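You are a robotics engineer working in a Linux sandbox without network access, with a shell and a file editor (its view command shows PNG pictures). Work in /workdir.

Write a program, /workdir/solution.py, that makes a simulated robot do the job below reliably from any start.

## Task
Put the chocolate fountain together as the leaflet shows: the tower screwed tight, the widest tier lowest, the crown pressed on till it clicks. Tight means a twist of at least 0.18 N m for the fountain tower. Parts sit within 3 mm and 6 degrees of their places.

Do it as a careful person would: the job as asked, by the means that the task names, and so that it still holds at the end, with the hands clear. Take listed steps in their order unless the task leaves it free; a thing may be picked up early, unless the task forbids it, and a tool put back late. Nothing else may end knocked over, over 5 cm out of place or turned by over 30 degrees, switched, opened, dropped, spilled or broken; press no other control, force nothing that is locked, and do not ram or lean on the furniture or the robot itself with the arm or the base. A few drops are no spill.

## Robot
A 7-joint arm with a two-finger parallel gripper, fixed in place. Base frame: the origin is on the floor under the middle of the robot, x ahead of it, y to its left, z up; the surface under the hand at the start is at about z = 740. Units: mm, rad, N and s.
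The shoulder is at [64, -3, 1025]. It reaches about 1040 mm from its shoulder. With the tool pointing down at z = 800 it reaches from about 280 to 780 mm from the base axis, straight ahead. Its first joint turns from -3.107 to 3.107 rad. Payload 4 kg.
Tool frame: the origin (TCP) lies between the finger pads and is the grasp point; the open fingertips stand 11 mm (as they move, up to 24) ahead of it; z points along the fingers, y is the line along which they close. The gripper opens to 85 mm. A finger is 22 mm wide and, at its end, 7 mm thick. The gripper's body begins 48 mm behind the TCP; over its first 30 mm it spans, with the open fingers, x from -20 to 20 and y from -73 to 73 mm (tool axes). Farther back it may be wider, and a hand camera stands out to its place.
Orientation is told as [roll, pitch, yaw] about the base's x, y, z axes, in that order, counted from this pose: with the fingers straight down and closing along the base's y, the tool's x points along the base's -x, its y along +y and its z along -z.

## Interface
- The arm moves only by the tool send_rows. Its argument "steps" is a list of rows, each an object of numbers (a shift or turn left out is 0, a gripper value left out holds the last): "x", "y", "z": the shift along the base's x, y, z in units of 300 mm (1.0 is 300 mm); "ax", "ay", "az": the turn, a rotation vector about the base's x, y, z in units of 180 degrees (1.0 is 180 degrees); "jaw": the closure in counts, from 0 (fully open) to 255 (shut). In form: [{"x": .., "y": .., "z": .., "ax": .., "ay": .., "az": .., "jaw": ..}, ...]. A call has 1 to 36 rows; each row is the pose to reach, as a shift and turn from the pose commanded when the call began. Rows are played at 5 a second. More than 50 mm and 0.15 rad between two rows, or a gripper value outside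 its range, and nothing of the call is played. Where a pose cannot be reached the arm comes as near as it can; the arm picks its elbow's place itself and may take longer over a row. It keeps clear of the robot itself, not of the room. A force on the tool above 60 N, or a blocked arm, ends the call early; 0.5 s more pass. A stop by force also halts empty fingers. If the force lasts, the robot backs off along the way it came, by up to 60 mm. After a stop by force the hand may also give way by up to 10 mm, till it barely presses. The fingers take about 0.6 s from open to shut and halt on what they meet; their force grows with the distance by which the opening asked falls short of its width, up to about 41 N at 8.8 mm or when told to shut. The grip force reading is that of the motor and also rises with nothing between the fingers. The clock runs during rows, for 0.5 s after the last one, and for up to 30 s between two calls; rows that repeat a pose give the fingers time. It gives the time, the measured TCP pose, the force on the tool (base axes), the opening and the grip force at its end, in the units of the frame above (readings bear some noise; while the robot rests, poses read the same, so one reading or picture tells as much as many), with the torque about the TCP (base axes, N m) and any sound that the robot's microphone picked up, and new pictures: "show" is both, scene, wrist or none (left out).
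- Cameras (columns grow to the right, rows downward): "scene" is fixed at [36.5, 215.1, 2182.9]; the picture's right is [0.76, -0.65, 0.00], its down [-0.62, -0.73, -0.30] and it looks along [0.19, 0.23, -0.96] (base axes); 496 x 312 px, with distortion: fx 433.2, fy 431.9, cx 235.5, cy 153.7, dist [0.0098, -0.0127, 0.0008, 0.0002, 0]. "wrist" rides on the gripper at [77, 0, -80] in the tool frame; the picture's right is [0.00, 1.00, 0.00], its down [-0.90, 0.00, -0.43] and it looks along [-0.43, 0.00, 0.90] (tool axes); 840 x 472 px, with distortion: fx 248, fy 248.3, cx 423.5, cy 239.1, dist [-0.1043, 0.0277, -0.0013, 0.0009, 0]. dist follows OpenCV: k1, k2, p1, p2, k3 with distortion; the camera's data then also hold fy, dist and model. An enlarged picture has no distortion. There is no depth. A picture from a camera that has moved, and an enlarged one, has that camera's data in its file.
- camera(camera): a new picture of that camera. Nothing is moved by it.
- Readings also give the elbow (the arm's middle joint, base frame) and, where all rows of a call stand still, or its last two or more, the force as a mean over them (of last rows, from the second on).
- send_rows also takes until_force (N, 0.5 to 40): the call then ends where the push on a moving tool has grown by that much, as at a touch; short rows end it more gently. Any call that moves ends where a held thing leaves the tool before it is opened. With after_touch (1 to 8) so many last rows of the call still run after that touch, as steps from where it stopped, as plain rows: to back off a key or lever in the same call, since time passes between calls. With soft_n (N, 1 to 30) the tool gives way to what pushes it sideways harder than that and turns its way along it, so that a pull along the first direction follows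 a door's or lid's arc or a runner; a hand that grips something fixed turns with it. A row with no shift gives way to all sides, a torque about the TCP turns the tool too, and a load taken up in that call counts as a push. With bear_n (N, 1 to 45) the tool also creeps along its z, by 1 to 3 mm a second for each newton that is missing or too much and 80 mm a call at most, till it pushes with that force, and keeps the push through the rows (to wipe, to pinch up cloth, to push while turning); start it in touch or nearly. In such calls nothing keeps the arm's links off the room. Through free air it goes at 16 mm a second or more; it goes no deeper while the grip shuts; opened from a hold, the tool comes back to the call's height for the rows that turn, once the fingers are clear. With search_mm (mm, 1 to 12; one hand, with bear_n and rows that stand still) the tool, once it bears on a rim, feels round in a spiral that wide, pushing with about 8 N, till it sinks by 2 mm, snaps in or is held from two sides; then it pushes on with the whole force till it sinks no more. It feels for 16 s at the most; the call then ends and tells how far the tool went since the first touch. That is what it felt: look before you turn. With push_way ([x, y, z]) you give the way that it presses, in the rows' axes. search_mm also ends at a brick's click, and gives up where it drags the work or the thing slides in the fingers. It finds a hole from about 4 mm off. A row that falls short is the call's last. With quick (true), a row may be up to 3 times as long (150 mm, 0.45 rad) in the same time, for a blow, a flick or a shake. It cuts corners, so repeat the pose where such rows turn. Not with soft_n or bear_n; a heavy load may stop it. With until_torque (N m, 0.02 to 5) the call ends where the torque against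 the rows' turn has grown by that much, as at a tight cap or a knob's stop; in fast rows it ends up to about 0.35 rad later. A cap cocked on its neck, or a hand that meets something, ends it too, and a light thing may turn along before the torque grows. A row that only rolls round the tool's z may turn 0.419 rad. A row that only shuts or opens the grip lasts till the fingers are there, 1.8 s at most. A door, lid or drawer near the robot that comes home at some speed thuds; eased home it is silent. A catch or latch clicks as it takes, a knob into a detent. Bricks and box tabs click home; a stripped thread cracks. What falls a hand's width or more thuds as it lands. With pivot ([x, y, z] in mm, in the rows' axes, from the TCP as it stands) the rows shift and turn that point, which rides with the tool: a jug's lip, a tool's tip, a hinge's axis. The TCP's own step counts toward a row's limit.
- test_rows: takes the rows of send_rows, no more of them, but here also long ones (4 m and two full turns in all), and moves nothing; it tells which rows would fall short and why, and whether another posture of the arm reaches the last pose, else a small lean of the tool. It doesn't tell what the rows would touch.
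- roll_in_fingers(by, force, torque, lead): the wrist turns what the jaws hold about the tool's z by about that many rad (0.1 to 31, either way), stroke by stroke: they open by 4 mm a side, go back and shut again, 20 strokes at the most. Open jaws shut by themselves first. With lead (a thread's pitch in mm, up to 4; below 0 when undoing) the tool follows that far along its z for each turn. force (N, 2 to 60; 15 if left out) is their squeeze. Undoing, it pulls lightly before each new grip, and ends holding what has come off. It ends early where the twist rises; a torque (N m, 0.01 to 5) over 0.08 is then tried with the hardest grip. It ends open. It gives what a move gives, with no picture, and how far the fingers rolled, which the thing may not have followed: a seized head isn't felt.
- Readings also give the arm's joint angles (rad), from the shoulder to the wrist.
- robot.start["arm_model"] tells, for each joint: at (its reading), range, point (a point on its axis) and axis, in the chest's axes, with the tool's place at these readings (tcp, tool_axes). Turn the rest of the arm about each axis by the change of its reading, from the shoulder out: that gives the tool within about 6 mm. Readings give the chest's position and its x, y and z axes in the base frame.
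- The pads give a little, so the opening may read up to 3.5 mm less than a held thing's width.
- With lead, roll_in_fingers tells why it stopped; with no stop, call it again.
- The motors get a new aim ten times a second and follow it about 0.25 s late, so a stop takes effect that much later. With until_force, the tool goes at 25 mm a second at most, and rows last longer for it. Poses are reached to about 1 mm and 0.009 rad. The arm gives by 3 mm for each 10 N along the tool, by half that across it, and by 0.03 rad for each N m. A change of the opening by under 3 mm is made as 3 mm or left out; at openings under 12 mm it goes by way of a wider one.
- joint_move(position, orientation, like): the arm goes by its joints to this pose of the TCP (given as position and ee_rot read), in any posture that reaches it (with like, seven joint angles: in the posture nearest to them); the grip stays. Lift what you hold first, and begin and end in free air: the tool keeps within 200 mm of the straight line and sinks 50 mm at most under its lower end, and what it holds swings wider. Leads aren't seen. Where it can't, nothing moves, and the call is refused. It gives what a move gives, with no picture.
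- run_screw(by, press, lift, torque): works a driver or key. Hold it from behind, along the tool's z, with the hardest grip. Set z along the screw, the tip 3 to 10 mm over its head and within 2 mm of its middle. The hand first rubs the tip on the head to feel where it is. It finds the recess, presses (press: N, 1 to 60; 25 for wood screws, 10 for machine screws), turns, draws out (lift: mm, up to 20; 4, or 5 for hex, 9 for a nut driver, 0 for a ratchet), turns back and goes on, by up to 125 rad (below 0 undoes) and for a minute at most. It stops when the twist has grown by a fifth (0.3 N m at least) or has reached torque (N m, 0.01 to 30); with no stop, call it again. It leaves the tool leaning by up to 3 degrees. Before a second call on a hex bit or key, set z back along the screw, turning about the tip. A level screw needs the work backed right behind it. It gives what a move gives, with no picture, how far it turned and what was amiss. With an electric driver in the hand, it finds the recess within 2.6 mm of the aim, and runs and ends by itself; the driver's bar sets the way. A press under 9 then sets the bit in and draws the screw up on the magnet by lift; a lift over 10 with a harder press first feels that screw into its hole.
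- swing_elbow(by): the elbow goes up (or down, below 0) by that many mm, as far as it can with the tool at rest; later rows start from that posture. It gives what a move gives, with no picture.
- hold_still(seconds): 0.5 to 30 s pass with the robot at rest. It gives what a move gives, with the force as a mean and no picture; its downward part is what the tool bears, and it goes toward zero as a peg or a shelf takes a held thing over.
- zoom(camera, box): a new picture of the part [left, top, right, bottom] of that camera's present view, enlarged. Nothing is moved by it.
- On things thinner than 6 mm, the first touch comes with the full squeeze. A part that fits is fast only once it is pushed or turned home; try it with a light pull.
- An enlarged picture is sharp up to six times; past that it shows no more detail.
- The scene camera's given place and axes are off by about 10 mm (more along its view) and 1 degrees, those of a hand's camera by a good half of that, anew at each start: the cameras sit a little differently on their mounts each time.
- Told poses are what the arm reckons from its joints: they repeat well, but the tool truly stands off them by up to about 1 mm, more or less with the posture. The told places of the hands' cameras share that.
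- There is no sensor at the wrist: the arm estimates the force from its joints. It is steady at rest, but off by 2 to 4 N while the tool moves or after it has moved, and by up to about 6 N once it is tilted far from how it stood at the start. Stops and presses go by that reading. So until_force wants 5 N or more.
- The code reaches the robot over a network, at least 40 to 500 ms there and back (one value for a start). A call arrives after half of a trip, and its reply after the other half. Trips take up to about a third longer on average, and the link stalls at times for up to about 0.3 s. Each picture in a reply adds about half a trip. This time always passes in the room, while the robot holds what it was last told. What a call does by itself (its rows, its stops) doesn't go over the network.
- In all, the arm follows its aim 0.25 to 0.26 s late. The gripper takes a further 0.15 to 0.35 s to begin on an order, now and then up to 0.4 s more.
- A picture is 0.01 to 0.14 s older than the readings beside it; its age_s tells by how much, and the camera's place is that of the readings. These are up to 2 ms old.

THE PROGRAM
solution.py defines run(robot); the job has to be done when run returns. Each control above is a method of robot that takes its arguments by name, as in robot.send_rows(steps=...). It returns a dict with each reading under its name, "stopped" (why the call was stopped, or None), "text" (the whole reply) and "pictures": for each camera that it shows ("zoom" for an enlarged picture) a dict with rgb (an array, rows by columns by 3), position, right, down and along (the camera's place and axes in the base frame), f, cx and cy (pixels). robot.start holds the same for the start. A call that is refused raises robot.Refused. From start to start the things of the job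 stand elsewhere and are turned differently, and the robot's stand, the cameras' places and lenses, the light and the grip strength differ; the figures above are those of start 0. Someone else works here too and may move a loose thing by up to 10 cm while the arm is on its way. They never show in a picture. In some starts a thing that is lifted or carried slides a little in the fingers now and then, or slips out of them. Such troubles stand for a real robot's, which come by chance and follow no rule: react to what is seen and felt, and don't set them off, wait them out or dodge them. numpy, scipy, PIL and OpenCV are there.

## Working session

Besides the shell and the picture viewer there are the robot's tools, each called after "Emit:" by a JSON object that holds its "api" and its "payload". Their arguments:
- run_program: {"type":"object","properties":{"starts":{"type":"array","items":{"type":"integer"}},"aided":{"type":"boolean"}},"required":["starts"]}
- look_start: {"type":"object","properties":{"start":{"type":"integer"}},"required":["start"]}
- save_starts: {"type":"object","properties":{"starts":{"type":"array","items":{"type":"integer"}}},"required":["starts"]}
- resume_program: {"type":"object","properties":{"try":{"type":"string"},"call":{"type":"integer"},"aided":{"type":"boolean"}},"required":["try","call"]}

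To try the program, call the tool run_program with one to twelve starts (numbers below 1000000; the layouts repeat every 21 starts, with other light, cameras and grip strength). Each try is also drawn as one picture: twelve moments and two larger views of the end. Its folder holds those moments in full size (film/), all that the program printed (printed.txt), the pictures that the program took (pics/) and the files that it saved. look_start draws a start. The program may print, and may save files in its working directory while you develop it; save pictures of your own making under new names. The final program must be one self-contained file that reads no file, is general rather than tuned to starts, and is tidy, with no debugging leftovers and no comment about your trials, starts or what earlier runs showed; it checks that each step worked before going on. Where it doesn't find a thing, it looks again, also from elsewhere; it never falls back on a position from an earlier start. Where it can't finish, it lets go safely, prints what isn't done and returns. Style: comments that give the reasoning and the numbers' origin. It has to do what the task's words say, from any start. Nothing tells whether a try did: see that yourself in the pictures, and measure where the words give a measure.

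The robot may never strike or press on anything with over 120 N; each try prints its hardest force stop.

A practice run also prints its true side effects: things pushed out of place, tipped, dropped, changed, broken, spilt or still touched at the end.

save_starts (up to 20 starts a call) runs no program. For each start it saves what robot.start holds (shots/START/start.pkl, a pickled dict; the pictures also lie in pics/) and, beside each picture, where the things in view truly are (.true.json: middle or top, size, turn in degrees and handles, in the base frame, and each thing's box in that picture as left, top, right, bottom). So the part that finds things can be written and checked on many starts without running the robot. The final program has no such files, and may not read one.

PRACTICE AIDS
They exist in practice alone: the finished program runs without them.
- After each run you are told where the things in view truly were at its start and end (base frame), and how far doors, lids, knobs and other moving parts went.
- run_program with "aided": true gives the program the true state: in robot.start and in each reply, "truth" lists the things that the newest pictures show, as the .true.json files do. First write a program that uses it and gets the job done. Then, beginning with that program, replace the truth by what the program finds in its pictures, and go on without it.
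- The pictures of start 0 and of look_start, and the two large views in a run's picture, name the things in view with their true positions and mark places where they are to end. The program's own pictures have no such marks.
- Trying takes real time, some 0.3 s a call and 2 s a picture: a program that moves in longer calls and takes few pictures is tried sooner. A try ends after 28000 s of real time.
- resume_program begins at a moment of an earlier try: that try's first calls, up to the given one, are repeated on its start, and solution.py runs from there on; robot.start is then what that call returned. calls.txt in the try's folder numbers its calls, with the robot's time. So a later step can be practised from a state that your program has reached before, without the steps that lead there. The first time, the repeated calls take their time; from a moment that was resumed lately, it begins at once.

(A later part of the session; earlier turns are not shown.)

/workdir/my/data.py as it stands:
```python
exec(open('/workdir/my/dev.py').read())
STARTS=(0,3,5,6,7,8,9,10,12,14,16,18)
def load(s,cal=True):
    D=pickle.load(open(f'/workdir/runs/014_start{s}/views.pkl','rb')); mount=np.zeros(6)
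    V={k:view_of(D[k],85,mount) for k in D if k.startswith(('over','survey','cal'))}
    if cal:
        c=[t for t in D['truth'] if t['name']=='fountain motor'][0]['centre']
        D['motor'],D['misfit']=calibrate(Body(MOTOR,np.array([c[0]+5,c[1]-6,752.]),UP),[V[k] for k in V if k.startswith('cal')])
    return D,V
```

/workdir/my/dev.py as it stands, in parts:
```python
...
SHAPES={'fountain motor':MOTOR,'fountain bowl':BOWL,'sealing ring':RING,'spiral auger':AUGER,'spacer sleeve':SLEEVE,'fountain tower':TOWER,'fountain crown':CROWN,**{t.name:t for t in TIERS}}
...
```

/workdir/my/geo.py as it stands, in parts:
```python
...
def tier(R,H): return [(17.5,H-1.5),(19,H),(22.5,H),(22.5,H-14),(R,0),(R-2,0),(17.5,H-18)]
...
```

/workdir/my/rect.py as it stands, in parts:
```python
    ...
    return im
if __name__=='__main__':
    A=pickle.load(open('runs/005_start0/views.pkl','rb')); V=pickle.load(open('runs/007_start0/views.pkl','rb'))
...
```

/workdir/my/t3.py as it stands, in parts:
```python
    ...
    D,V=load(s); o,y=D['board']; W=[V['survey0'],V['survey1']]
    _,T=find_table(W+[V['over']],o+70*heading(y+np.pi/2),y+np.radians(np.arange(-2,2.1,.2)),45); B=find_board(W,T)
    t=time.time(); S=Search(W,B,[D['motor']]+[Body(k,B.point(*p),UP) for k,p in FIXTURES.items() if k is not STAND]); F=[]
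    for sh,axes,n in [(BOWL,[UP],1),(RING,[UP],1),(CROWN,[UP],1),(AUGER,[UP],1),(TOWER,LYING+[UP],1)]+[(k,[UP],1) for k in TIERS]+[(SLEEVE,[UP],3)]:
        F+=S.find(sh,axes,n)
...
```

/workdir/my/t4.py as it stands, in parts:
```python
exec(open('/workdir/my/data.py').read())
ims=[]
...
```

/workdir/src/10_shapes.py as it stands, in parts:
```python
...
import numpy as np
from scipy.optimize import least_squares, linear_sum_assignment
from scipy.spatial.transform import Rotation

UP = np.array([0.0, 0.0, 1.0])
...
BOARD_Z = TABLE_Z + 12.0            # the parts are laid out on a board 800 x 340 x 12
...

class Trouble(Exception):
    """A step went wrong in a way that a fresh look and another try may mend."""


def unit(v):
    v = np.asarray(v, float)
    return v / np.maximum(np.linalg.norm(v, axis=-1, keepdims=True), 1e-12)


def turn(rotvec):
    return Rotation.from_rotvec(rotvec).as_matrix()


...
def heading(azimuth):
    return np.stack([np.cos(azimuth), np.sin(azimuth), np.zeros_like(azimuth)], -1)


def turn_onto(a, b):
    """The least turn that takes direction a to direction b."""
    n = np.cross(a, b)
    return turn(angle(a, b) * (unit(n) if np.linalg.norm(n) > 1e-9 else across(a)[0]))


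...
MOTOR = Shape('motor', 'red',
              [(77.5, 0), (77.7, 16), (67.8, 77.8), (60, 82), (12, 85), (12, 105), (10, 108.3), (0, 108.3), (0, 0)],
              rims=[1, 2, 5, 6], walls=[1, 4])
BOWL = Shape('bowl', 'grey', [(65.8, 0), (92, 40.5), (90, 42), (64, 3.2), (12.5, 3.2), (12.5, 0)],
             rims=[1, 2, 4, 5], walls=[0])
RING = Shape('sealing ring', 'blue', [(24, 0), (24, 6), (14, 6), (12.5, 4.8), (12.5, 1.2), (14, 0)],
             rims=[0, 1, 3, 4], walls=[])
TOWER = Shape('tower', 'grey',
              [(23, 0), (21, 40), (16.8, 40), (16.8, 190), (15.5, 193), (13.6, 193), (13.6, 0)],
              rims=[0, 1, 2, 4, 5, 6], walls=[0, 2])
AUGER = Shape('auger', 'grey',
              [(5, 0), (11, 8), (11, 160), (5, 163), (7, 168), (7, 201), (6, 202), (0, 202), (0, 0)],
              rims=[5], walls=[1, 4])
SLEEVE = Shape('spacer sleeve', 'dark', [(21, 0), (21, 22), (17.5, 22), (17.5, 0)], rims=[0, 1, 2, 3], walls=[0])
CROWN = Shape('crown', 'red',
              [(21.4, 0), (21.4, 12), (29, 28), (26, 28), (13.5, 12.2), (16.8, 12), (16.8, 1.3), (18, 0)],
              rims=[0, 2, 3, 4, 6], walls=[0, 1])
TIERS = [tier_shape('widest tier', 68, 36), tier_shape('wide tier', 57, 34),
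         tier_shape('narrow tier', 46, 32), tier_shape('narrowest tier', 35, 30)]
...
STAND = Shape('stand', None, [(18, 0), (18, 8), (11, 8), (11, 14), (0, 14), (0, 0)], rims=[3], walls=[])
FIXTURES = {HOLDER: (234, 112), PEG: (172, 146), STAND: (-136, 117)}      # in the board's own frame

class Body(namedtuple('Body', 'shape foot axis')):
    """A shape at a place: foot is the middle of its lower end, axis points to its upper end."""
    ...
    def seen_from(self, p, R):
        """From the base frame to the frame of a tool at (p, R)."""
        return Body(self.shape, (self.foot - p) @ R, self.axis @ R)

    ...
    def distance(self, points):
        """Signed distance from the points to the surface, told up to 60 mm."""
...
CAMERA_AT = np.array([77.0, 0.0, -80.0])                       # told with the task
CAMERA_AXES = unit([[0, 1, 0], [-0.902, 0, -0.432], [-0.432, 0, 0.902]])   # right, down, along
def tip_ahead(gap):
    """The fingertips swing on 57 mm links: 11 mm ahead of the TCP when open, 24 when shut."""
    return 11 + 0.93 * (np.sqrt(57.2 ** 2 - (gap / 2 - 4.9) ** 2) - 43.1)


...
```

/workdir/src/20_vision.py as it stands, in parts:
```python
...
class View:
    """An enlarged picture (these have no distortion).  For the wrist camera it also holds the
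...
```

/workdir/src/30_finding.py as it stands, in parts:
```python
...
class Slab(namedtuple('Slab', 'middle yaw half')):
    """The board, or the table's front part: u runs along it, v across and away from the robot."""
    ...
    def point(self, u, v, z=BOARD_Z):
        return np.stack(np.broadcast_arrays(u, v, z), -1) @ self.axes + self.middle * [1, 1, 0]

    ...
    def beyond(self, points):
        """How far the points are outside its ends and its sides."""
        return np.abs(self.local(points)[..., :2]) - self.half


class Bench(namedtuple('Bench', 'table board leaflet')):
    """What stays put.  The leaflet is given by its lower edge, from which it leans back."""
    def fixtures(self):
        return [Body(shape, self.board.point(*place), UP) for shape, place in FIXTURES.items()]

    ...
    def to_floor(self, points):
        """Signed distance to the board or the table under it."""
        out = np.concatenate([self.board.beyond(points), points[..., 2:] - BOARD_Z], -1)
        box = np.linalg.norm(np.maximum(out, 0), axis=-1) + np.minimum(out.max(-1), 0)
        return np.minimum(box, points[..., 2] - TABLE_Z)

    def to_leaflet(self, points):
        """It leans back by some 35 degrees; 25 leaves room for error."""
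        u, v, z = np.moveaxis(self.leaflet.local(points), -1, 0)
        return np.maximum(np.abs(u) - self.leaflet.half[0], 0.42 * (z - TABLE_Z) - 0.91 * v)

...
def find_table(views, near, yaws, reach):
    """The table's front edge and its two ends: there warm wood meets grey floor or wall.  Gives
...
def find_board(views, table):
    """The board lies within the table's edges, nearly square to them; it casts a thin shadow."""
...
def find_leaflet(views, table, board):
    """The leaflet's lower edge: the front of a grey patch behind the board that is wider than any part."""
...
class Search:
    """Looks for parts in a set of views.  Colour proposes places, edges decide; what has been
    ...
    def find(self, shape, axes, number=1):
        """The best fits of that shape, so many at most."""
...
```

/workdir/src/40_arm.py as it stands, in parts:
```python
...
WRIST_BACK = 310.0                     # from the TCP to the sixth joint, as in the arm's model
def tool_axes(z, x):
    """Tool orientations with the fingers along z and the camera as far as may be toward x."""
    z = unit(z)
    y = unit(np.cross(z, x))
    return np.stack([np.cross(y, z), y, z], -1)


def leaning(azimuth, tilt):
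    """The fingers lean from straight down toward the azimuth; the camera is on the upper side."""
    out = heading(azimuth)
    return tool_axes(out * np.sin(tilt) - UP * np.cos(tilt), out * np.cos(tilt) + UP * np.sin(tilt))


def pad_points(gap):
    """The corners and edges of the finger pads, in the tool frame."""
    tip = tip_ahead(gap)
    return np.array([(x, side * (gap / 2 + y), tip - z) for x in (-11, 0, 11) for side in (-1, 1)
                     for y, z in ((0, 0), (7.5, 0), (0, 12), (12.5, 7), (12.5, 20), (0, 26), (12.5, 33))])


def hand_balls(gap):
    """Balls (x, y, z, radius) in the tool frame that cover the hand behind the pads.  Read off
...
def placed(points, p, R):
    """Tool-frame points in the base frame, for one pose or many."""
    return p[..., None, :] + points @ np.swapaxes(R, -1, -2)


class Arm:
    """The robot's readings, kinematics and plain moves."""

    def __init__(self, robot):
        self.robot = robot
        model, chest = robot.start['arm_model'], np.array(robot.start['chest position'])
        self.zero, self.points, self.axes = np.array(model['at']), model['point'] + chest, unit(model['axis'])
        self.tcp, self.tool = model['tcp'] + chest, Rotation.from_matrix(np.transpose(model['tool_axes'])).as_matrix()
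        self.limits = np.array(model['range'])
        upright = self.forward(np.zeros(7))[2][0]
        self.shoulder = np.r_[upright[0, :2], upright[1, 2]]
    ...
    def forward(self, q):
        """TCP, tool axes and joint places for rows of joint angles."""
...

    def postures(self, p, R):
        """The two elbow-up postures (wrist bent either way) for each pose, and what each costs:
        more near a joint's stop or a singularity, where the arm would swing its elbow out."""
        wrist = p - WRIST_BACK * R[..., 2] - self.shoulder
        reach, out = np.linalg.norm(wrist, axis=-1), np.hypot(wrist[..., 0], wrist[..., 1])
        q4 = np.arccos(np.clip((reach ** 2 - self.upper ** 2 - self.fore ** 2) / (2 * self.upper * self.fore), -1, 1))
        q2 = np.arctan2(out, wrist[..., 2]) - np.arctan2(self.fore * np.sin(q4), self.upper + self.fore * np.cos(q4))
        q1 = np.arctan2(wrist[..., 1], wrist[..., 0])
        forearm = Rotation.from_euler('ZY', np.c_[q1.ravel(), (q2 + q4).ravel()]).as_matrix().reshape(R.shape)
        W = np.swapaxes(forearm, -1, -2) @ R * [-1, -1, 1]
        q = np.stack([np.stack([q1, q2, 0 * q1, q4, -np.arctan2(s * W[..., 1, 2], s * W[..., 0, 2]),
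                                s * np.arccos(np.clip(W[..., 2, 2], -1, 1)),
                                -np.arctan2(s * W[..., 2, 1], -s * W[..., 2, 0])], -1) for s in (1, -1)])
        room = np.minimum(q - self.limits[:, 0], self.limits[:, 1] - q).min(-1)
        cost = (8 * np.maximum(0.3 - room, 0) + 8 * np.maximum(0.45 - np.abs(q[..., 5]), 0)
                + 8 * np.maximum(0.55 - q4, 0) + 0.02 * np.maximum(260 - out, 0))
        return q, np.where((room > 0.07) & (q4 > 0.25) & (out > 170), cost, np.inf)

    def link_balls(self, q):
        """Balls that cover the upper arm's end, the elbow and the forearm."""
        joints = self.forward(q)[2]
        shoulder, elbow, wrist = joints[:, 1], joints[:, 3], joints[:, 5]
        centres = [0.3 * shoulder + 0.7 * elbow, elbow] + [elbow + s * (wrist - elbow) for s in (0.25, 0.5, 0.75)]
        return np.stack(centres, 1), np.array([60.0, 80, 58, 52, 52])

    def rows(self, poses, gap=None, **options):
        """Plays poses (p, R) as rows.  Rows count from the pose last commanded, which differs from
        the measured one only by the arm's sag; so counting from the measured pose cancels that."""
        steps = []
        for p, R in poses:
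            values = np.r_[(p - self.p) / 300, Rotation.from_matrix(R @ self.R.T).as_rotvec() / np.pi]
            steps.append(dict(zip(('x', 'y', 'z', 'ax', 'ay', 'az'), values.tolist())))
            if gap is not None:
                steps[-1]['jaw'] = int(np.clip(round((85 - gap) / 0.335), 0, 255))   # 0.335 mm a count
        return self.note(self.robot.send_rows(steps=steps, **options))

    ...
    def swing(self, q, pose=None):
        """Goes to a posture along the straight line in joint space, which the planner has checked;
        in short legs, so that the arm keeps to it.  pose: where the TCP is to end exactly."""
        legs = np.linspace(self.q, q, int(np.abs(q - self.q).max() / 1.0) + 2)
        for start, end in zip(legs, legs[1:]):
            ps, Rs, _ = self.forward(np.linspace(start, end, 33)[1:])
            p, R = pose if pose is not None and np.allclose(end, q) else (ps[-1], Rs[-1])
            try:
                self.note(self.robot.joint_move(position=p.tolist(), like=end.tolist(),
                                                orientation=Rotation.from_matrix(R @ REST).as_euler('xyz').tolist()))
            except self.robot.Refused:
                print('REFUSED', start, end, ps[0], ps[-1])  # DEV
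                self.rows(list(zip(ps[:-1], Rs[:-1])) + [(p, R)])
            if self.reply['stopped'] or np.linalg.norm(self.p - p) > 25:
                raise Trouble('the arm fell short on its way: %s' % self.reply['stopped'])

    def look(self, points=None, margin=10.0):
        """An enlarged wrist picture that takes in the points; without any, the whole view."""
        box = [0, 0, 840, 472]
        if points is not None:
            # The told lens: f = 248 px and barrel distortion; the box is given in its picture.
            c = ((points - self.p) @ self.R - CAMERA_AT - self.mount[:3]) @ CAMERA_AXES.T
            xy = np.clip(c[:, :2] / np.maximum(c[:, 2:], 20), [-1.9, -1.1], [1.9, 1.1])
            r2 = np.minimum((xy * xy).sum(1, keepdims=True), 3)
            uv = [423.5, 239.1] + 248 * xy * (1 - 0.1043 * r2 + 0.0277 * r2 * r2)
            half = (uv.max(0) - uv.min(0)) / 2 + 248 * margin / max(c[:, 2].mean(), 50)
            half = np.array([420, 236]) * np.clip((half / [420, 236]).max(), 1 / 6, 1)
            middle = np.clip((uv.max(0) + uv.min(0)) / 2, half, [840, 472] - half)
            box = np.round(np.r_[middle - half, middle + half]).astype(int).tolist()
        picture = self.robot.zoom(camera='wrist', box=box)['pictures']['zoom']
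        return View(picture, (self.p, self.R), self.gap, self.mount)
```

View /workdir/my/m.png

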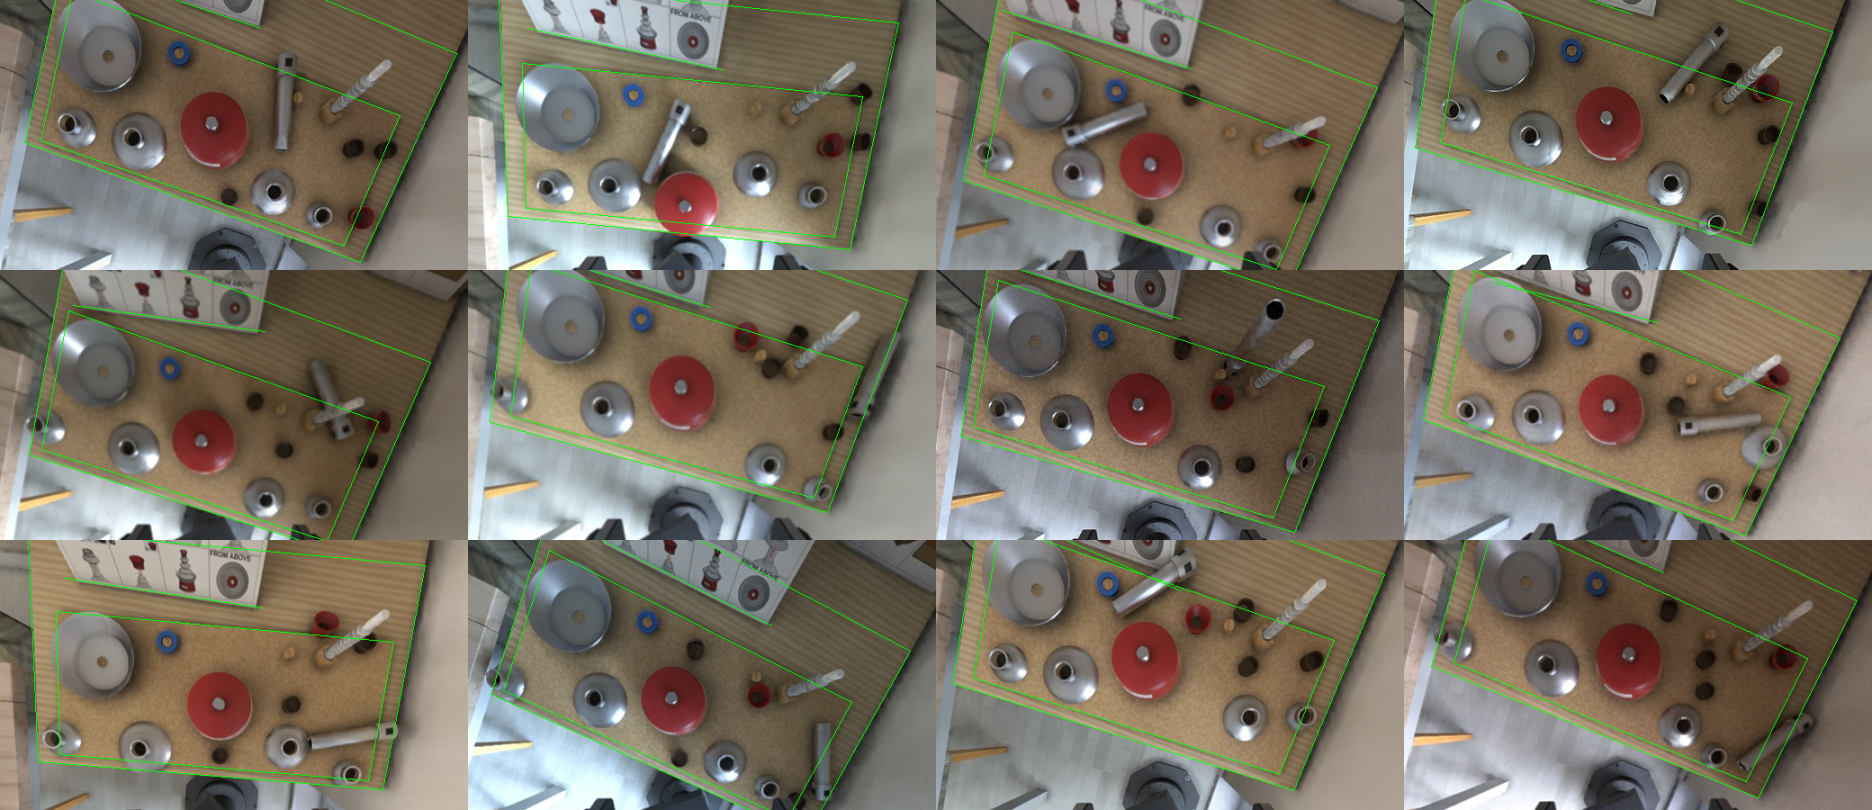

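```bash
cd /workdir && sed -i 's/FIXTURES = {HOLDER: (234, 112), PEG: (172, 146), STAND: (-136, 117)}/FIXTURES = {HOLDER: (234, 115), PEG: (149, 114), STAND: (-136, 118)}/' src/10_shapes.py && python - <<'E'
s=open('/workdir/my/t3.py').read()
s=s.replace("B=find_board(W,T)\n","B=find_board(W,T); N=Bench(T,B,find_leaflet(W+[V['over']],T,B))\n")
s=s.replace("S=Search(W,B,[D['motor']]+[Body(k,B.point(*p),UP) for k,p in FIXTURES.items() if k is not STAND])","S=Search(W,N,[D['motor']]+N.fixtures()[:2])")
s=s.replace("(AUGER,[UP],1),(TOWER,LYING+[UP],1)]+[(k,[UP],1) for k in TIERS]+[(SLEEVE,[UP],3)]","]+[(k,[UP],1) for k in TIERS]+[(AUGER,[UP],1),(TOWER,LYING+[UP],1),(SLEEVE,[UP],3)]")
open('/workdir/my/t3.py','w').write(s)
E
python my/t3.py
```

```text
Traceback (most recent call last):
  File "/workdir/my/t3.py", line 8, in <module>
    F+=S.find(sh,axes,n)
       ~~~~~~^^^^^^^^^^^
  File "/workdir/src/30_finding.py", line 218, in find
    for body in self.variants(shape, place, axis):
                ~~~~~~~~~~~~~^^^^^^^^^^^^^^^^^^^^
  File "/workdir/src/30_finding.py", line 208, in variants
    for out in outward + [unit(sum(outward))] * (len(outward) == 2):
                          ~~~~^^^^^^^^^^^^^^
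  File "/workdir/src/10_shapes.py", line 30, in unit
    return v / np.maximum(np.linalg.norm(v, axis=-1, keepdims=True), 1e-12)
                          ~~~~~~~~~~~~~~^^^^^^^^^^^^^^^^^^^^^^^^^^^
numpy.exceptions.AxisError: axis -1 is out of bounds for array of dimension 0
```

```bash
cd /workdir && sed -i 's/for out in outward + \[unit(sum(outward))\] \* (len(outward) == 2):/for out in outward + [unit(a + b) for a, b in itertools.combinations(outward, 2)]:/' src/30_finding.py && python my/t3.py
```

```text
0 5.3s bowl 0.70, ring 0.80, auger 0.89, widest 0.75, sleeve 0.60, wide 0.76, sleeve 0.74, narrow 0.80, sleeve 0.60, narrowest 0.68, tower 0.64, crown 0.81
3 4.7s bowl 0.70, ring 0.63 E2 T6(0), auger 0.87, widest 0.63, sleeve 0.67, wide 0.70, sleeve 0.59 E2 T4(0), narrow 0.66, sleeve 0.62, narrowest 0.47, tower 0.60 E3 T4(92), crown 0.81
5 5.1s bowl 0.70, ring 0.75, auger 0.86, widest 0.74, sleeve 0.68, wide 0.85, sleeve 0.52, narrow 0.75, sleeve 0.63, narrowest 0.65, tower 0.60, crown 0.71
6 5.1s bowl 0.70, ring 0.90, auger 0.92, widest 0.85, sleeve 0.67 E170 T-22(24), wide 0.81, sleeve 0.67, narrow 0.82, sleeve 0.67, narrowest 0.70, tower 0.61 E7 T6(86), crown 0.91
7 5.3s bowl 0.72, ring 0.69, auger 0.73 E5 T2(0), widest 0.77, sleeve 0.58, wide 0.75, sleeve 0.64, narrow 0.77, sleeve 0.57, narrowest 0.50, tower 0.76 E15 T-9(94), crown 0.56
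8 6.5s bowl 0.72, ring 0.74, auger 0.89, widest 0.78, sleeve 0.60 E4 T1(0), wide 0.73, sleeve 0.72, narrow 0.78, sleeve 0.67, narrowest 0.90, tower 0.73 E5 T-4(92), crown 0.77
9 5.3s bowl 0.73, ring 0.86, auger 0.86, widest 0.86, sleeve 0.73, wide 0.81, sleeve 0.69, narrow 0.75, sleeve 0.56, narrowest 0.84, tower MISSING, crown 0.87
10 5.9s bowl 0.69, ring 0.79, auger 0.88, widest 0.77, sleeve 0.73, wide 0.73, sleeve 0.63, narrow 0.79, sleeve 0.69, narrowest 0.56, tower 0.79, crown 0.64
12 5.3s bowl 0.70, ring 0.86, auger 0.91, widest 0.73, sleeve 0.62, wide 0.64, sleeve 0.62, narrow 0.73, sleeve 0.72, narrowest 0.73, tower 0.46 E17 T-1(91), crown 0.54
14 5.7s bowl 0.74, ring 0.81, auger 0.90, widest 0.80, sleeve 0.75, wide 0.84, sleeve 0.61, narrow 0.81, sleeve 0.73, narrowest 0.81, tower 0.86, crown 0.88
16 6.0s bowl 0.70, ring 0.85, auger 0.88, widest 0.81, sleeve 0.73, wide 0.83, sleeve 0.64, narrow 0.85, sleeve 0.77, narrowest 0.64, tower MISSING, crown 0.85
18 5.7s bowl 0.74, ring 0.83, auger 0.85, widest 0.81, sleeve 0.56 E4 T5(0), wide 0.80, sleeve 0.68, narrow 0.80, sleeve 0.64, narrowest 0.60, tower 0.77, crown 0.82
```

```bash
cd /workdir && python - <<'E'
s=open('src/40_arm.py').read()
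a=s.index('    def postures('); b=s.index('    def rows(')
s=s[:a]+'''    def postures(self, p, R):
        """Six postures for each pose (wrist bent either way; elbow up or swung away from the mast),
        their costs, and the balls round their links.  The cost grows near a joint's stop, near the
        mast and near a singularity: at all of these the arm would move its elbow unasked."""
        wrist = p - WRIST_BACK * R[..., 2] - self.shoulder
        reach, out = np.linalg.norm(wrist, axis=-1), np.hypot(wrist[..., 0], wrist[..., 1])
        q4 = np.arccos(np.clip((reach ** 2 - self.upper ** 2 - self.fore ** 2) / (2 * self.upper * self.fore), -1, 1))
        postures = []
        for q3 in (0.0, -0.55, -1.1):
            aside = np.arcsin(np.clip(-self.fore * np.sin(q4) * np.sin(q3) / out, -1, 1))
            q1 = np.arctan2(wrist[..., 1], wrist[..., 0]) - aside
            q2 = (np.arctan2(out * np.cos(aside), wrist[..., 2])
                  - np.arctan2(self.fore * np.sin(q4) * np.cos(q3), self.upper + self.fore * np.cos(q4)))
            forearm = (turn(np.outer(q1, UP)) @ turn(np.outer(q2, [0, 1, 0])) @ turn(-q3 * UP)
                       @ turn(np.outer(q4, [0, 1, 0])))
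            W = np.swapaxes(forearm, -1, -2) @ R * [-1, -1, 1]
            postures += [np.stack([q1, q2, q3 + 0 * q1, q4, -np.arctan2(s * W[..., 1, 2], s * W[..., 0, 2]),
                                   s * np.arccos(np.clip(W[..., 2, 2], -1, 1)),
                                   -np.arctan2(s * W[..., 2, 1], -s * W[..., 2, 0])], -1) for s in (1, -1)]
        q = np.array(postures)
        elbow = self.upper * (heading(q[..., 0]) * np.sin(q[..., 1:2]) + UP * np.cos(q[..., 1:2]))
        links = self.shoulder + link_centres(elbow, wrist)
        mast = (to_mast(links) - LINK_RADII).min(-1)
        room = np.minimum(q - self.limits[:, 0], self.limits[:, 1] - q).min(-1)
        cost = (8 * np.maximum(0.3 - room, 0) + 8 * np.maximum(0.45 - np.abs(q[..., 5]), 0) - 0.5 * q[..., 2]
                + 8 * np.maximum(0.55 - q4, 0) + 0.02 * np.maximum(280 - out, 0) + 0.05 * np.maximum(40 - mast, 0))
        return q, np.where((room > 0.07) & (q4 > 0.25) & (out > 200) & (mast > 12), cost, np.inf), links

'''+s[b:]
s=s.replace('''

class Arm:''','''

LINK_RADII = np.array([55.0, 62, 56, 52, 50, 50])


def link_centres(elbow, wrist):
    """Where the balls stand that cover the upper arm's end, the elbow and the forearm."""
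    return np.stack([0.75 * elbow] + [elbow + s * (wrist - elbow) for s in (0, 0.2, 0.4, 0.6, 0.8)], -2)


def to_mast(points):
    """Distance to the robot's own mast and the head on it, as triangulated from scene pictures."""
    return np.minimum(np.linalg.norm(points[..., :2] - [-60, 175], axis=-1) - 35,
                      np.linalg.norm(points - [-40, 190, 1540], axis=-1) - 115)


class Arm:''')
s=s.replace("""                print('REFUSED', start, end, ps[0], ps[-1])  # DEV
""","""                log('REFUSED', start, end)  # DEV
""")
s=s.replace("""        return View(picture, (self.p, self.R), self.gap, self.mount)""","""        # The arm may have settled a little since the last reading; the picture has its present pose.
        self.R = Rotation.from_matrix(np.transpose([picture[k] for k in ('right', 'down', 'along')]) @ CAMERA_AXES).as_matrix()
        self.p = picture['position'] - self.R @ CAMERA_AT
        return View(picture, (self.p, self.R), self.gap, self.mount)""")
open('src/40_arm.py','w').write(s)
E
cat > src/50_planning.py <<'E'


# -------------------------------------------------------------------------------- planning

# held: the part in the tool's frame; width: what the fingers close on.
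Grip = namedtuple('Grip', 'held width cost')
Plan = namedtuple('Plan', 'cost p R q')

# Where a part may be gripped round its axis: from, to (heights), the width there, and the lowest
# height that a fingertip may have without touching the skirt or what the part is set on.
BANDS = {RING: [(0, 6, 48, -3)], SLEEVE: [(0, 22, 42, 2.5)], CROWN: [(20, 28, 58, 3)],
         AUGER: [(180, 202, 14, 182)], TOWER: [(h - 20, h + 20, 33.6, 0) for h in (100, 75, 125, 150, 170)],
         **{tier: [(tier.height - 14.5, tier.height, 44.4, tier.height - 13.5)] for tier in TIERS}}


def round_grips(shape, tilts):
    """Grips with the part's axis between the pads, at a tilt (degrees) to the fingers; a positive
    tilt has the camera on the part's upper side."""
    for rank, (low, high, width, floor) in enumerate(BANDS[shape]):
        for tilt, depth, extra in itertools.product(np.radians(tilts), (11, 6), (0, 4)):
            sin, cos = np.sin(tilt), np.cos(tilt)
            height = max((low + high) / 2, floor + 11 * abs(sin) + depth * cos) + extra
            # The longer the line of contact, the less the part can swivel between the pads.
            along = np.linspace(low, high, 21) - height
            share = np.mean((np.abs(along * sin) < 11) & (-along * cos < depth))
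            if share > 0.2 and (depth == 11 or abs(sin) > 0.7) and (not extra or high - low < 30):
                axis = np.array([sin, 0, -cos])
                yield Grip(Body(shape, UP * (tip_ahead(width) - depth) - height * axis, axis), width,
                           2 * (1 - share) + 0.15 * rank + 0.7 * (depth < 11))


def wall_grips():
    """The bowl is wider than the hand opens, so its wall is pinched, 22 mm down from the rim."""
    rim, down = np.array([91.0, 0, 41.2]), unit([-26.2, 0, -40.5])
    for swivel, side in itertools.product((0, -0.3, 0.3, -0.55, 0.55), (1, -1)):
        R = tool_axes(down, np.array([0, side, 0])) @ turn([0, swivel, 0])
        p = rim + (22 - 10 * abs(swivel)) * down - tip_ahead(4) * R[:, 2]
        yield Grip(Body(BOWL, np.zeros(3), UP).seen_from(p, R), 4.0, 2 * abs(swivel))


def poses_onto(body, held, count=36):
    """All round the body's axis: the tool poses at which the held part would be that body."""
    R = turn(np.outer(np.arange(count) * 2 * np.pi / count, body.axis)) @ turn_onto(held.axis, body.axis)
    return body.foot - R @ held.foot, R


def way_in(R):
    """The direction from which the open fingers come: as near to from above as their plane allows."""
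    return unit(UP - R[..., 1] * R[..., 2, 1:2])


def penalty(clear, least, ample):
    return np.where(clear < least, np.inf, 2 * np.maximum((ample - clear) / (ample - least), 0) ** 2)


class Planner:
    """Knows where everything stands, and picks poses and ways that keep clear of it."""

    def __init__(self, arm):
        self.arm, self.bench = arm, None
        self.loose, self.built = [], []
        self.surveyed = False

    def to_room(self, points):
        """Distance to the leaflet and to the walls that may rise just beyond the table's ends."""
        if self.bench is None:
            return np.full(points.shape[:-1], np.inf)
        return np.minimum(WALL_GAP - self.bench.table.beyond(points)[..., 0], self.bench.to_leaflet(points))

    def to_things(self, points, but=None):
        """Distance to whatever is nearest.  Before the survey, nothing is taller than the auger."""
        own = np.minimum(to_mast(points), np.hypot(*np.moveaxis(points[..., :2] - self.arm.shoulder[:2], -1, 0)) - 110)
        clear = np.minimum(self.to_room(points), own)
        if not self.surveyed:
            return np.minimum(clear, points[..., 2] - BOARD_Z - AUGER.height)
        clear = np.minimum(clear, self.bench.to_floor(points))
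        for body in self.loose + self.built + self.bench.fixtures():
            near = np.square(points - body.middle).sum(-1) < (body.shape.size + 90) ** 2
            if body is not but and near.any():
                d = body.distance(points[near])
                clear[near] = np.minimum(clear[near], np.where(d > 58, np.inf, d))
        return clear

    def hand_cost(self, p, R, gap, but=None):
        """The pads may pass close by things; the rest of the hand is less well known."""
        balls = hand_balls(gap)
        pads = self.to_things(placed(pad_points(gap), p, R), but).min(-1)
        rest = (self.to_things(placed(balls[:, :3], p, R)) - balls[:, 3]).min(-1)
        return penalty(pads, 1.2, 6) + penalty(rest, 2, 22)

    def best(self, stops, R, extra=0.0, gaps=(85,), but=None, travel=0.15):
        """The cheapest of many candidates.  Each is an orientation and a few stops along a straight
        move, all reached in one posture; the plan is for the first stop."""
        cost = 0
        for p in stops:
            q, more, links = self.arm.postures(p, R)
            cost = np.maximum(cost, more + penalty((self.to_room(links) - LINK_RADII).min(-1), 15, 60))
            first = q if p is stops[0] else first
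            cost[np.abs(q - first).max(-1) > 1.3] = np.inf
        cost = cost + travel * np.abs(first - self.arm.q).sum(-1)
        kind, cost = cost.argmin(0), cost.min(0) + extra
        for p, gap in zip(stops[::-1], (list(gaps) * len(stops))[len(stops) - 1::-1]):
            live = np.isfinite(cost)
            if live.any():
                cost[live] += self.hand_cost(p[live], R[live], gap, but) / len(stops) * 2
        i = cost.argmin()
        return Plan(cost[i], stops[0][i], R[i], first[kind[i], i])

    def plan_pick(self, body, grip, opening):
        p, R = poses_onto(body, grip.held)
        # The pads must close level enough not to scoop the part up, and the hand stays above it.
        extra = np.where((np.abs(R[:, 2, 1]) < 0.75) & (R[:, 2, 2] < 0.1), 1.5 * R[:, 2, 1] ** 2, np.inf)
        stops = [p + d * way_in(R) for d in (STAND_OFF, 25, 12, 0, 0)]
        return self.best(stops, R, extra, [opening] * 4 + [grip.width], but=body)

    def plan_place(self, seat, rise, held, width, travel=0.15):
        """The part comes down onto its seat from rise mm above it."""
        p, R = poses_onto(seat, held)
        stops = [p + UP * rise * s for s in (1, 0.66, 0.33, 0)] + [p - 30 * R[..., 2]]
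        return self.best(stops, R, 0.0, [width] * 3 + [min(width + 14, 85)] * 2, travel=travel)

    def choose_grip(self, body, grips, seats):
        """The grip that serves best both where the part lies and at one of the seats (body, rise)."""
        best = np.inf, None
        for grip in sorted(grips, key=lambda g: g.cost):
            if grip.cost > best[0]:
                break
            for play in (18, 9):
                pick = self.plan_pick(body, grip, grip.width + play)
                cost = grip.cost + pick.cost + 1.2 * (play < 18)
                for seat, rise in seats if cost < best[0] else ():
                    total = cost + self.plan_place(seat, rise, grip.held, grip.width, travel=0).cost
                    if total < best[0]:
                        best = total, (grip, grip.width + play, pick, seat)
        return best

    def way_is_clear(self, start, end, gap, held):
        """Checks the straight line between two postures.  The margin tapers off toward its ends,
        which may be close to things."""
        q = np.linspace(start, end, int(np.abs(end - start).max() / 0.05) + 3)
        p, R, joints = self.arm.forward(q)
        balls = np.vstack([hand_balls(gap), np.c_[pad_points(gap), np.zeros(len(pad_points(gap)))]])
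        if held is not None:
            skin = held.skin(20)
            balls = np.vstack([balls, np.c_[skin, np.zeros(len(skin))]])
        clear = (self.to_things(placed(balls[:, :3], p, R)) - balls[:, 3]).min(-1)
        gone = np.r_[0, np.cumsum(np.linalg.norm(np.diff(p, axis=0), axis=1))]
        margin = np.minimum(28, np.minimum(clear[0] - 3 + 0.1 * gone, clear[-1] - 3 + 0.1 * (gone[-1] - gone)))
        links = self.arm.shoulder + link_centres(joints[:, 3] - self.arm.shoulder, joints[:, 5] - self.arm.shoulder)
        room = (np.minimum(self.to_room(links) - 10, to_mast(links)) - LINK_RADII).min(-1)
        upright = held is None or (R @ held.axis)[:, 2].min() > min((R @ held.axis)[[0, -1], 2]) - 0.5
        return (clear > margin).all() and room.min() > min(10, room[0] - 2, room[-1] - 2) and upright

    def route(self, plan, held=None):
        """Postures that lead to the plan's: directly, or by way of ones that are higher or further in."""
        arm, ends = self.arm, []
        for p, R, q in ((arm.p, arm.R, arm.q), plan[1:]):
            inward = unit((arm.shoulder + [250, 250, 0] - p) * [1, 1, 0])
            places = np.array([p + UP * up + inward * s for up in (0, 70, 150, 240, 330) for s in (0, 70, 150)])
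            turned = leaning(np.arctan2(*(p - arm.shoulder)[1::-1]), 0.2)
            qs, cost, _ = arm.postures(np.vstack([places, places[7:]]), np.array([R] * 15 + [turned] * 8))
            kind = (0.2 * cost + np.abs(qs - q).sum(-1)).argmin(0)
            ends.append([q] + [qs[k, i] for i, k in enumerate(kind) if np.isfinite(cost[k, i])])
        nodes = np.array(ends[0] + ends[1][::-1])
        lengths = np.linalg.norm((nodes[:, None] - nodes) * [1, 1, 0.5, 1, 0.5, 0.5, 0.3], axis=-1) + 0.25
        checked = set()
        while True:
            before = dijkstra(lengths, indices=0, return_predecessors=True)[1]
            if before[-1] < 0:
                raise Trouble('there is no clear way for the arm')
            path = [len(nodes) - 1]
            while path[0]:
                path.insert(0, before[path[0]])
            for leg in zip(path, path[1:]):
                if leg not in checked and not self.way_is_clear(*nodes[list(leg)], arm.gap, held):
                    lengths[leg] = np.inf
                    break
                checked.add(leg)
            else:
                return nodes[path[1:]]

    def go(self, plan, held=None):
        if not np.isfinite(plan.cost):
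            raise Trouble('the place is out of reach')
        *vias, end = self.route(plan, held)
        for q in vias:
            self.arm.swing(q)
        self.arm.swing(end, (plan.p, plan.R))
E
python - <<'E'
s=open('/workdir/src/10_shapes.py').read()
s=s.replace("from scipy.optimize import least_squares, linear_sum_assignment\n","from scipy.optimize import least_squares\nfrom scipy.sparse.csgraph import dijkstra\n")
s=s.replace("""

class Trouble""","""WALL_GAP = 5.0                              # a wall may rise this far beyond the table's end
STAND_OFF = 60.0                            # a part is looked at from this far before it is gripped


class Trouble""",1)
open('/workdir/src/10_shapes.py','w').write(s)
E
cat >> my/dev.py <<'E'
def log(*a): print(*[np.round(x,2) if isinstance(x,(float,np.floating,np.ndarray)) else x for x in a])
E
cat > my/t5.py <<'E'
exec(open('/workdir/my/data.py').read())
class Fake:
    def __init__(s,st): s.start=pickle.load(open(f'/workdir/shots/{st}/start.pkl','rb'))
def world(s):
    try: return pickle.load(open(f'/tmp/w{s}.pkl','rb'))
    except FileNotFoundError: pass
    D,V=load(s); o,y=D['board']; W=[V['survey0'],V['survey1']]
    _,T=find_table(W+[V['over']],o+70*heading(y+np.pi/2),y+np.radians(np.arange(-2,2.1,.2)),45); B=find_board(W,T); N=Bench(T,B,find_leaflet(W+[V['over']],T,B))
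    S=Search(W,N,[D['motor']]+N.fixtures()[:2]); F=[]
    for sh,axes,n in [(BOWL,[UP],1),(RING,[UP],1),(CROWN,[UP],1)]+[(k,[UP],1) for k in TIERS]+[(AUGER,[UP],1),(TOWER,LYING+[UP],1),(SLEEVE,[UP],3)]: F+=S.find(sh,axes,n)
    r=([tuple(x) for x in N],D['motor'].foot,[(f.body.shape.name,f.body.foot,f.body.axis) for f in F]); pickle.dump(r,open(f'/tmp/w{s}.pkl','wb')); return r
BY={k.name:k for k in SHAPES.values()}
if __name__=='__main__':
  for s in ([int(a) for a in sys.argv[1:]] or STARTS):
    N,m,parts=world(s); a=Arm(Fake(s)); P=Planner(a); P.bench=Bench(*[Slab(*x) for x in N]); P.surveyed=True
    P.built=[Body(MOTOR,m,UP)]; P.loose=[Body(BY[n],f,x) for n,f,x in parts]; out=[]; t=time.time()
    steps=[(BOWL,85,50,None),(RING,88.2,45,(0,15,30,45,-15,-30)),(TOWER,94,45,(60,75,90,45,105,0)),(AUGER,108,200,(0,15,30,45,60,-15,-30))]
    for k,T in enumerate(TIERS):
        if k: steps.append((SLEEVE,94+18+40*k,0,(60,68,76)))
        steps.append((T,94+58+40*k-T.height,0,(60,68,76) if k<3 else (60,68,76,45,30,15,0)))
    steps.append((CROWN,94+181,55,(0,15,30,45,-15,-30,60)))
    for sh,z,rise,tilts in steps:
        seat=Body(sh,m+UP*z,UP); rise=rise or 330-z
        c=[(P.choose_grip(b,wall_grips() if sh is BOWL else round_grips(sh,tilts),[(seat,rise)]),b) for b in P.loose if b.shape is sh]
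        if c:
            (cost,r),b=min(c,key=lambda x:x[0][0]); P.loose=[x for x in P.loose if x is not b]
            out.append('%s %.1f'%(sh.name[:7],cost)+('' if r is None else '/%.0f%s'%(np.degrees(np.arctan2(r[0].held.axis[0],-r[0].held.axis[2])),'n'*int(r[1]-r[0].width<10))))
        P.built.append(seat)
    print(s,'%.0fs'%(time.time()-t),', '.join(out))
E
python my/t5.py
```

```text
0 5s bowl 1.3/0, sealing 1.6/-15, tower 3.3/90, auger 0.7/-30, widest  2.1/60, spacer  2.5/60, wide ti 2.3/60, spacer  2.0/60, narrow  1.2/60, spacer  2.2/60, narrowe 0.8/15, crown 0.3/-15
3 5s bowl 1.2/0, sealing 0.9/0, tower 2.8/75, auger 0.9/-30, widest  2.0/60, spacer  2.2/68, wide ti 2.1/60, spacer  2.2/60, narrow  1.1/60, spacer  2.3/60, narrowe 0.6/0, crown 0.4/0
5 6s bowl 1.6/0, sealing 1.3/0, tower 4.2/75, auger 1.1/-30, widest  3.4/60, spacer  2.2/60, wide ti 3.0/60, spacer  2.9/60, narrow  1.5/60, spacer  3.4/60, narrowe 1.1/0, crown 0.6/-15
6 5s bowl 1.9/0, sealing 2.1/-15, tower 2.1/75, auger 1.3/-30, widest  2.5/60, spacer  2.5/68, wide ti 2.5/68, spacer  2.9/60, narrow  1.7/60, narrowe 1.4/0, crown 0.9/-30
7 5s bowl 1.2/0, sealing 0.8/0, tower 1.9/90, auger 0.8/-30, widest  3.6/60, spacer  2.3/68, wide ti 2.1/60, spacer  5.2/60, narrow  1.2/60, spacer  inf, narrowe 1.0/0, crown 0.6/-30
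8 5s bowl 1.3/0, sealing 1.6/-15, tower 7.0/105n, auger 0.8/-30, widest  2.3/60, spacer  2.7/60, wide ti 2.0/60, spacer  2.8/60, narrow  1.3/60, spacer  inf, narrowe 1.1/45, crown 0.5/0
9 5s bowl 1.3/0, sealing 1.5/-15, auger 0.9/-30, widest  1.9/60, spacer  2.1/60, wide ti 1.9/60, spacer  2.7/60, narrow  1.1/60, spacer  2.7/60, narrowe 1.2/45, crown 0.3/0
10 5s bowl 1.3/0, sealing 1.6/-15, tower 2.4/90, auger 0.8/-30, widest  2.2/60, spacer  2.1/60, wide ti 1.8/60, spacer  2.6/60, narrow  1.1/60, spacer  2.5/60, narrowe 0.6/0, crown 0.6/-30
12 5s bowl 1.5/0, sealing 1.1/0, tower 1.7/90, auger 1.0/-30, widest  2.2/60, spacer  3.4/60, wide ti 3.1/60, spacer  3.3/60, narrow  1.4/60, spacer  3.6/60, narrowe 0.7/0, crown 0.6/-30
14 5s bowl 1.4/0, sealing 0.9/0, tower 1.7/75, auger 0.9/-30, widest  3.8/68, spacer  2.0/60, wide ti 1.9/60, spacer  2.7/60, narrow  1.3/60, spacer  4.0/60, narrowe 0.8/15, crown 0.5/-15
16 4s bowl 1.3/0, sealing 1.7/-15, auger 0.9/-30, widest  2.0/60, spacer  2.5/60, wide ti 1.8/60, spacer  2.5/60, narrow  1.3/60, spacer  inf, narrowe 1.1/45, crown 0.5/15
18 5s bowl 1.3/0, sealing 1.7/-15, tower 2.1/90, auger 0.9/-30, widest  2.0/60, spacer  3.3/60, wide ti 1.8/60, spacer  3.3/60, narrow  1.1/60, spacer  4.7/68, narrowe 1.0/15, crown 0.4/-15
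```

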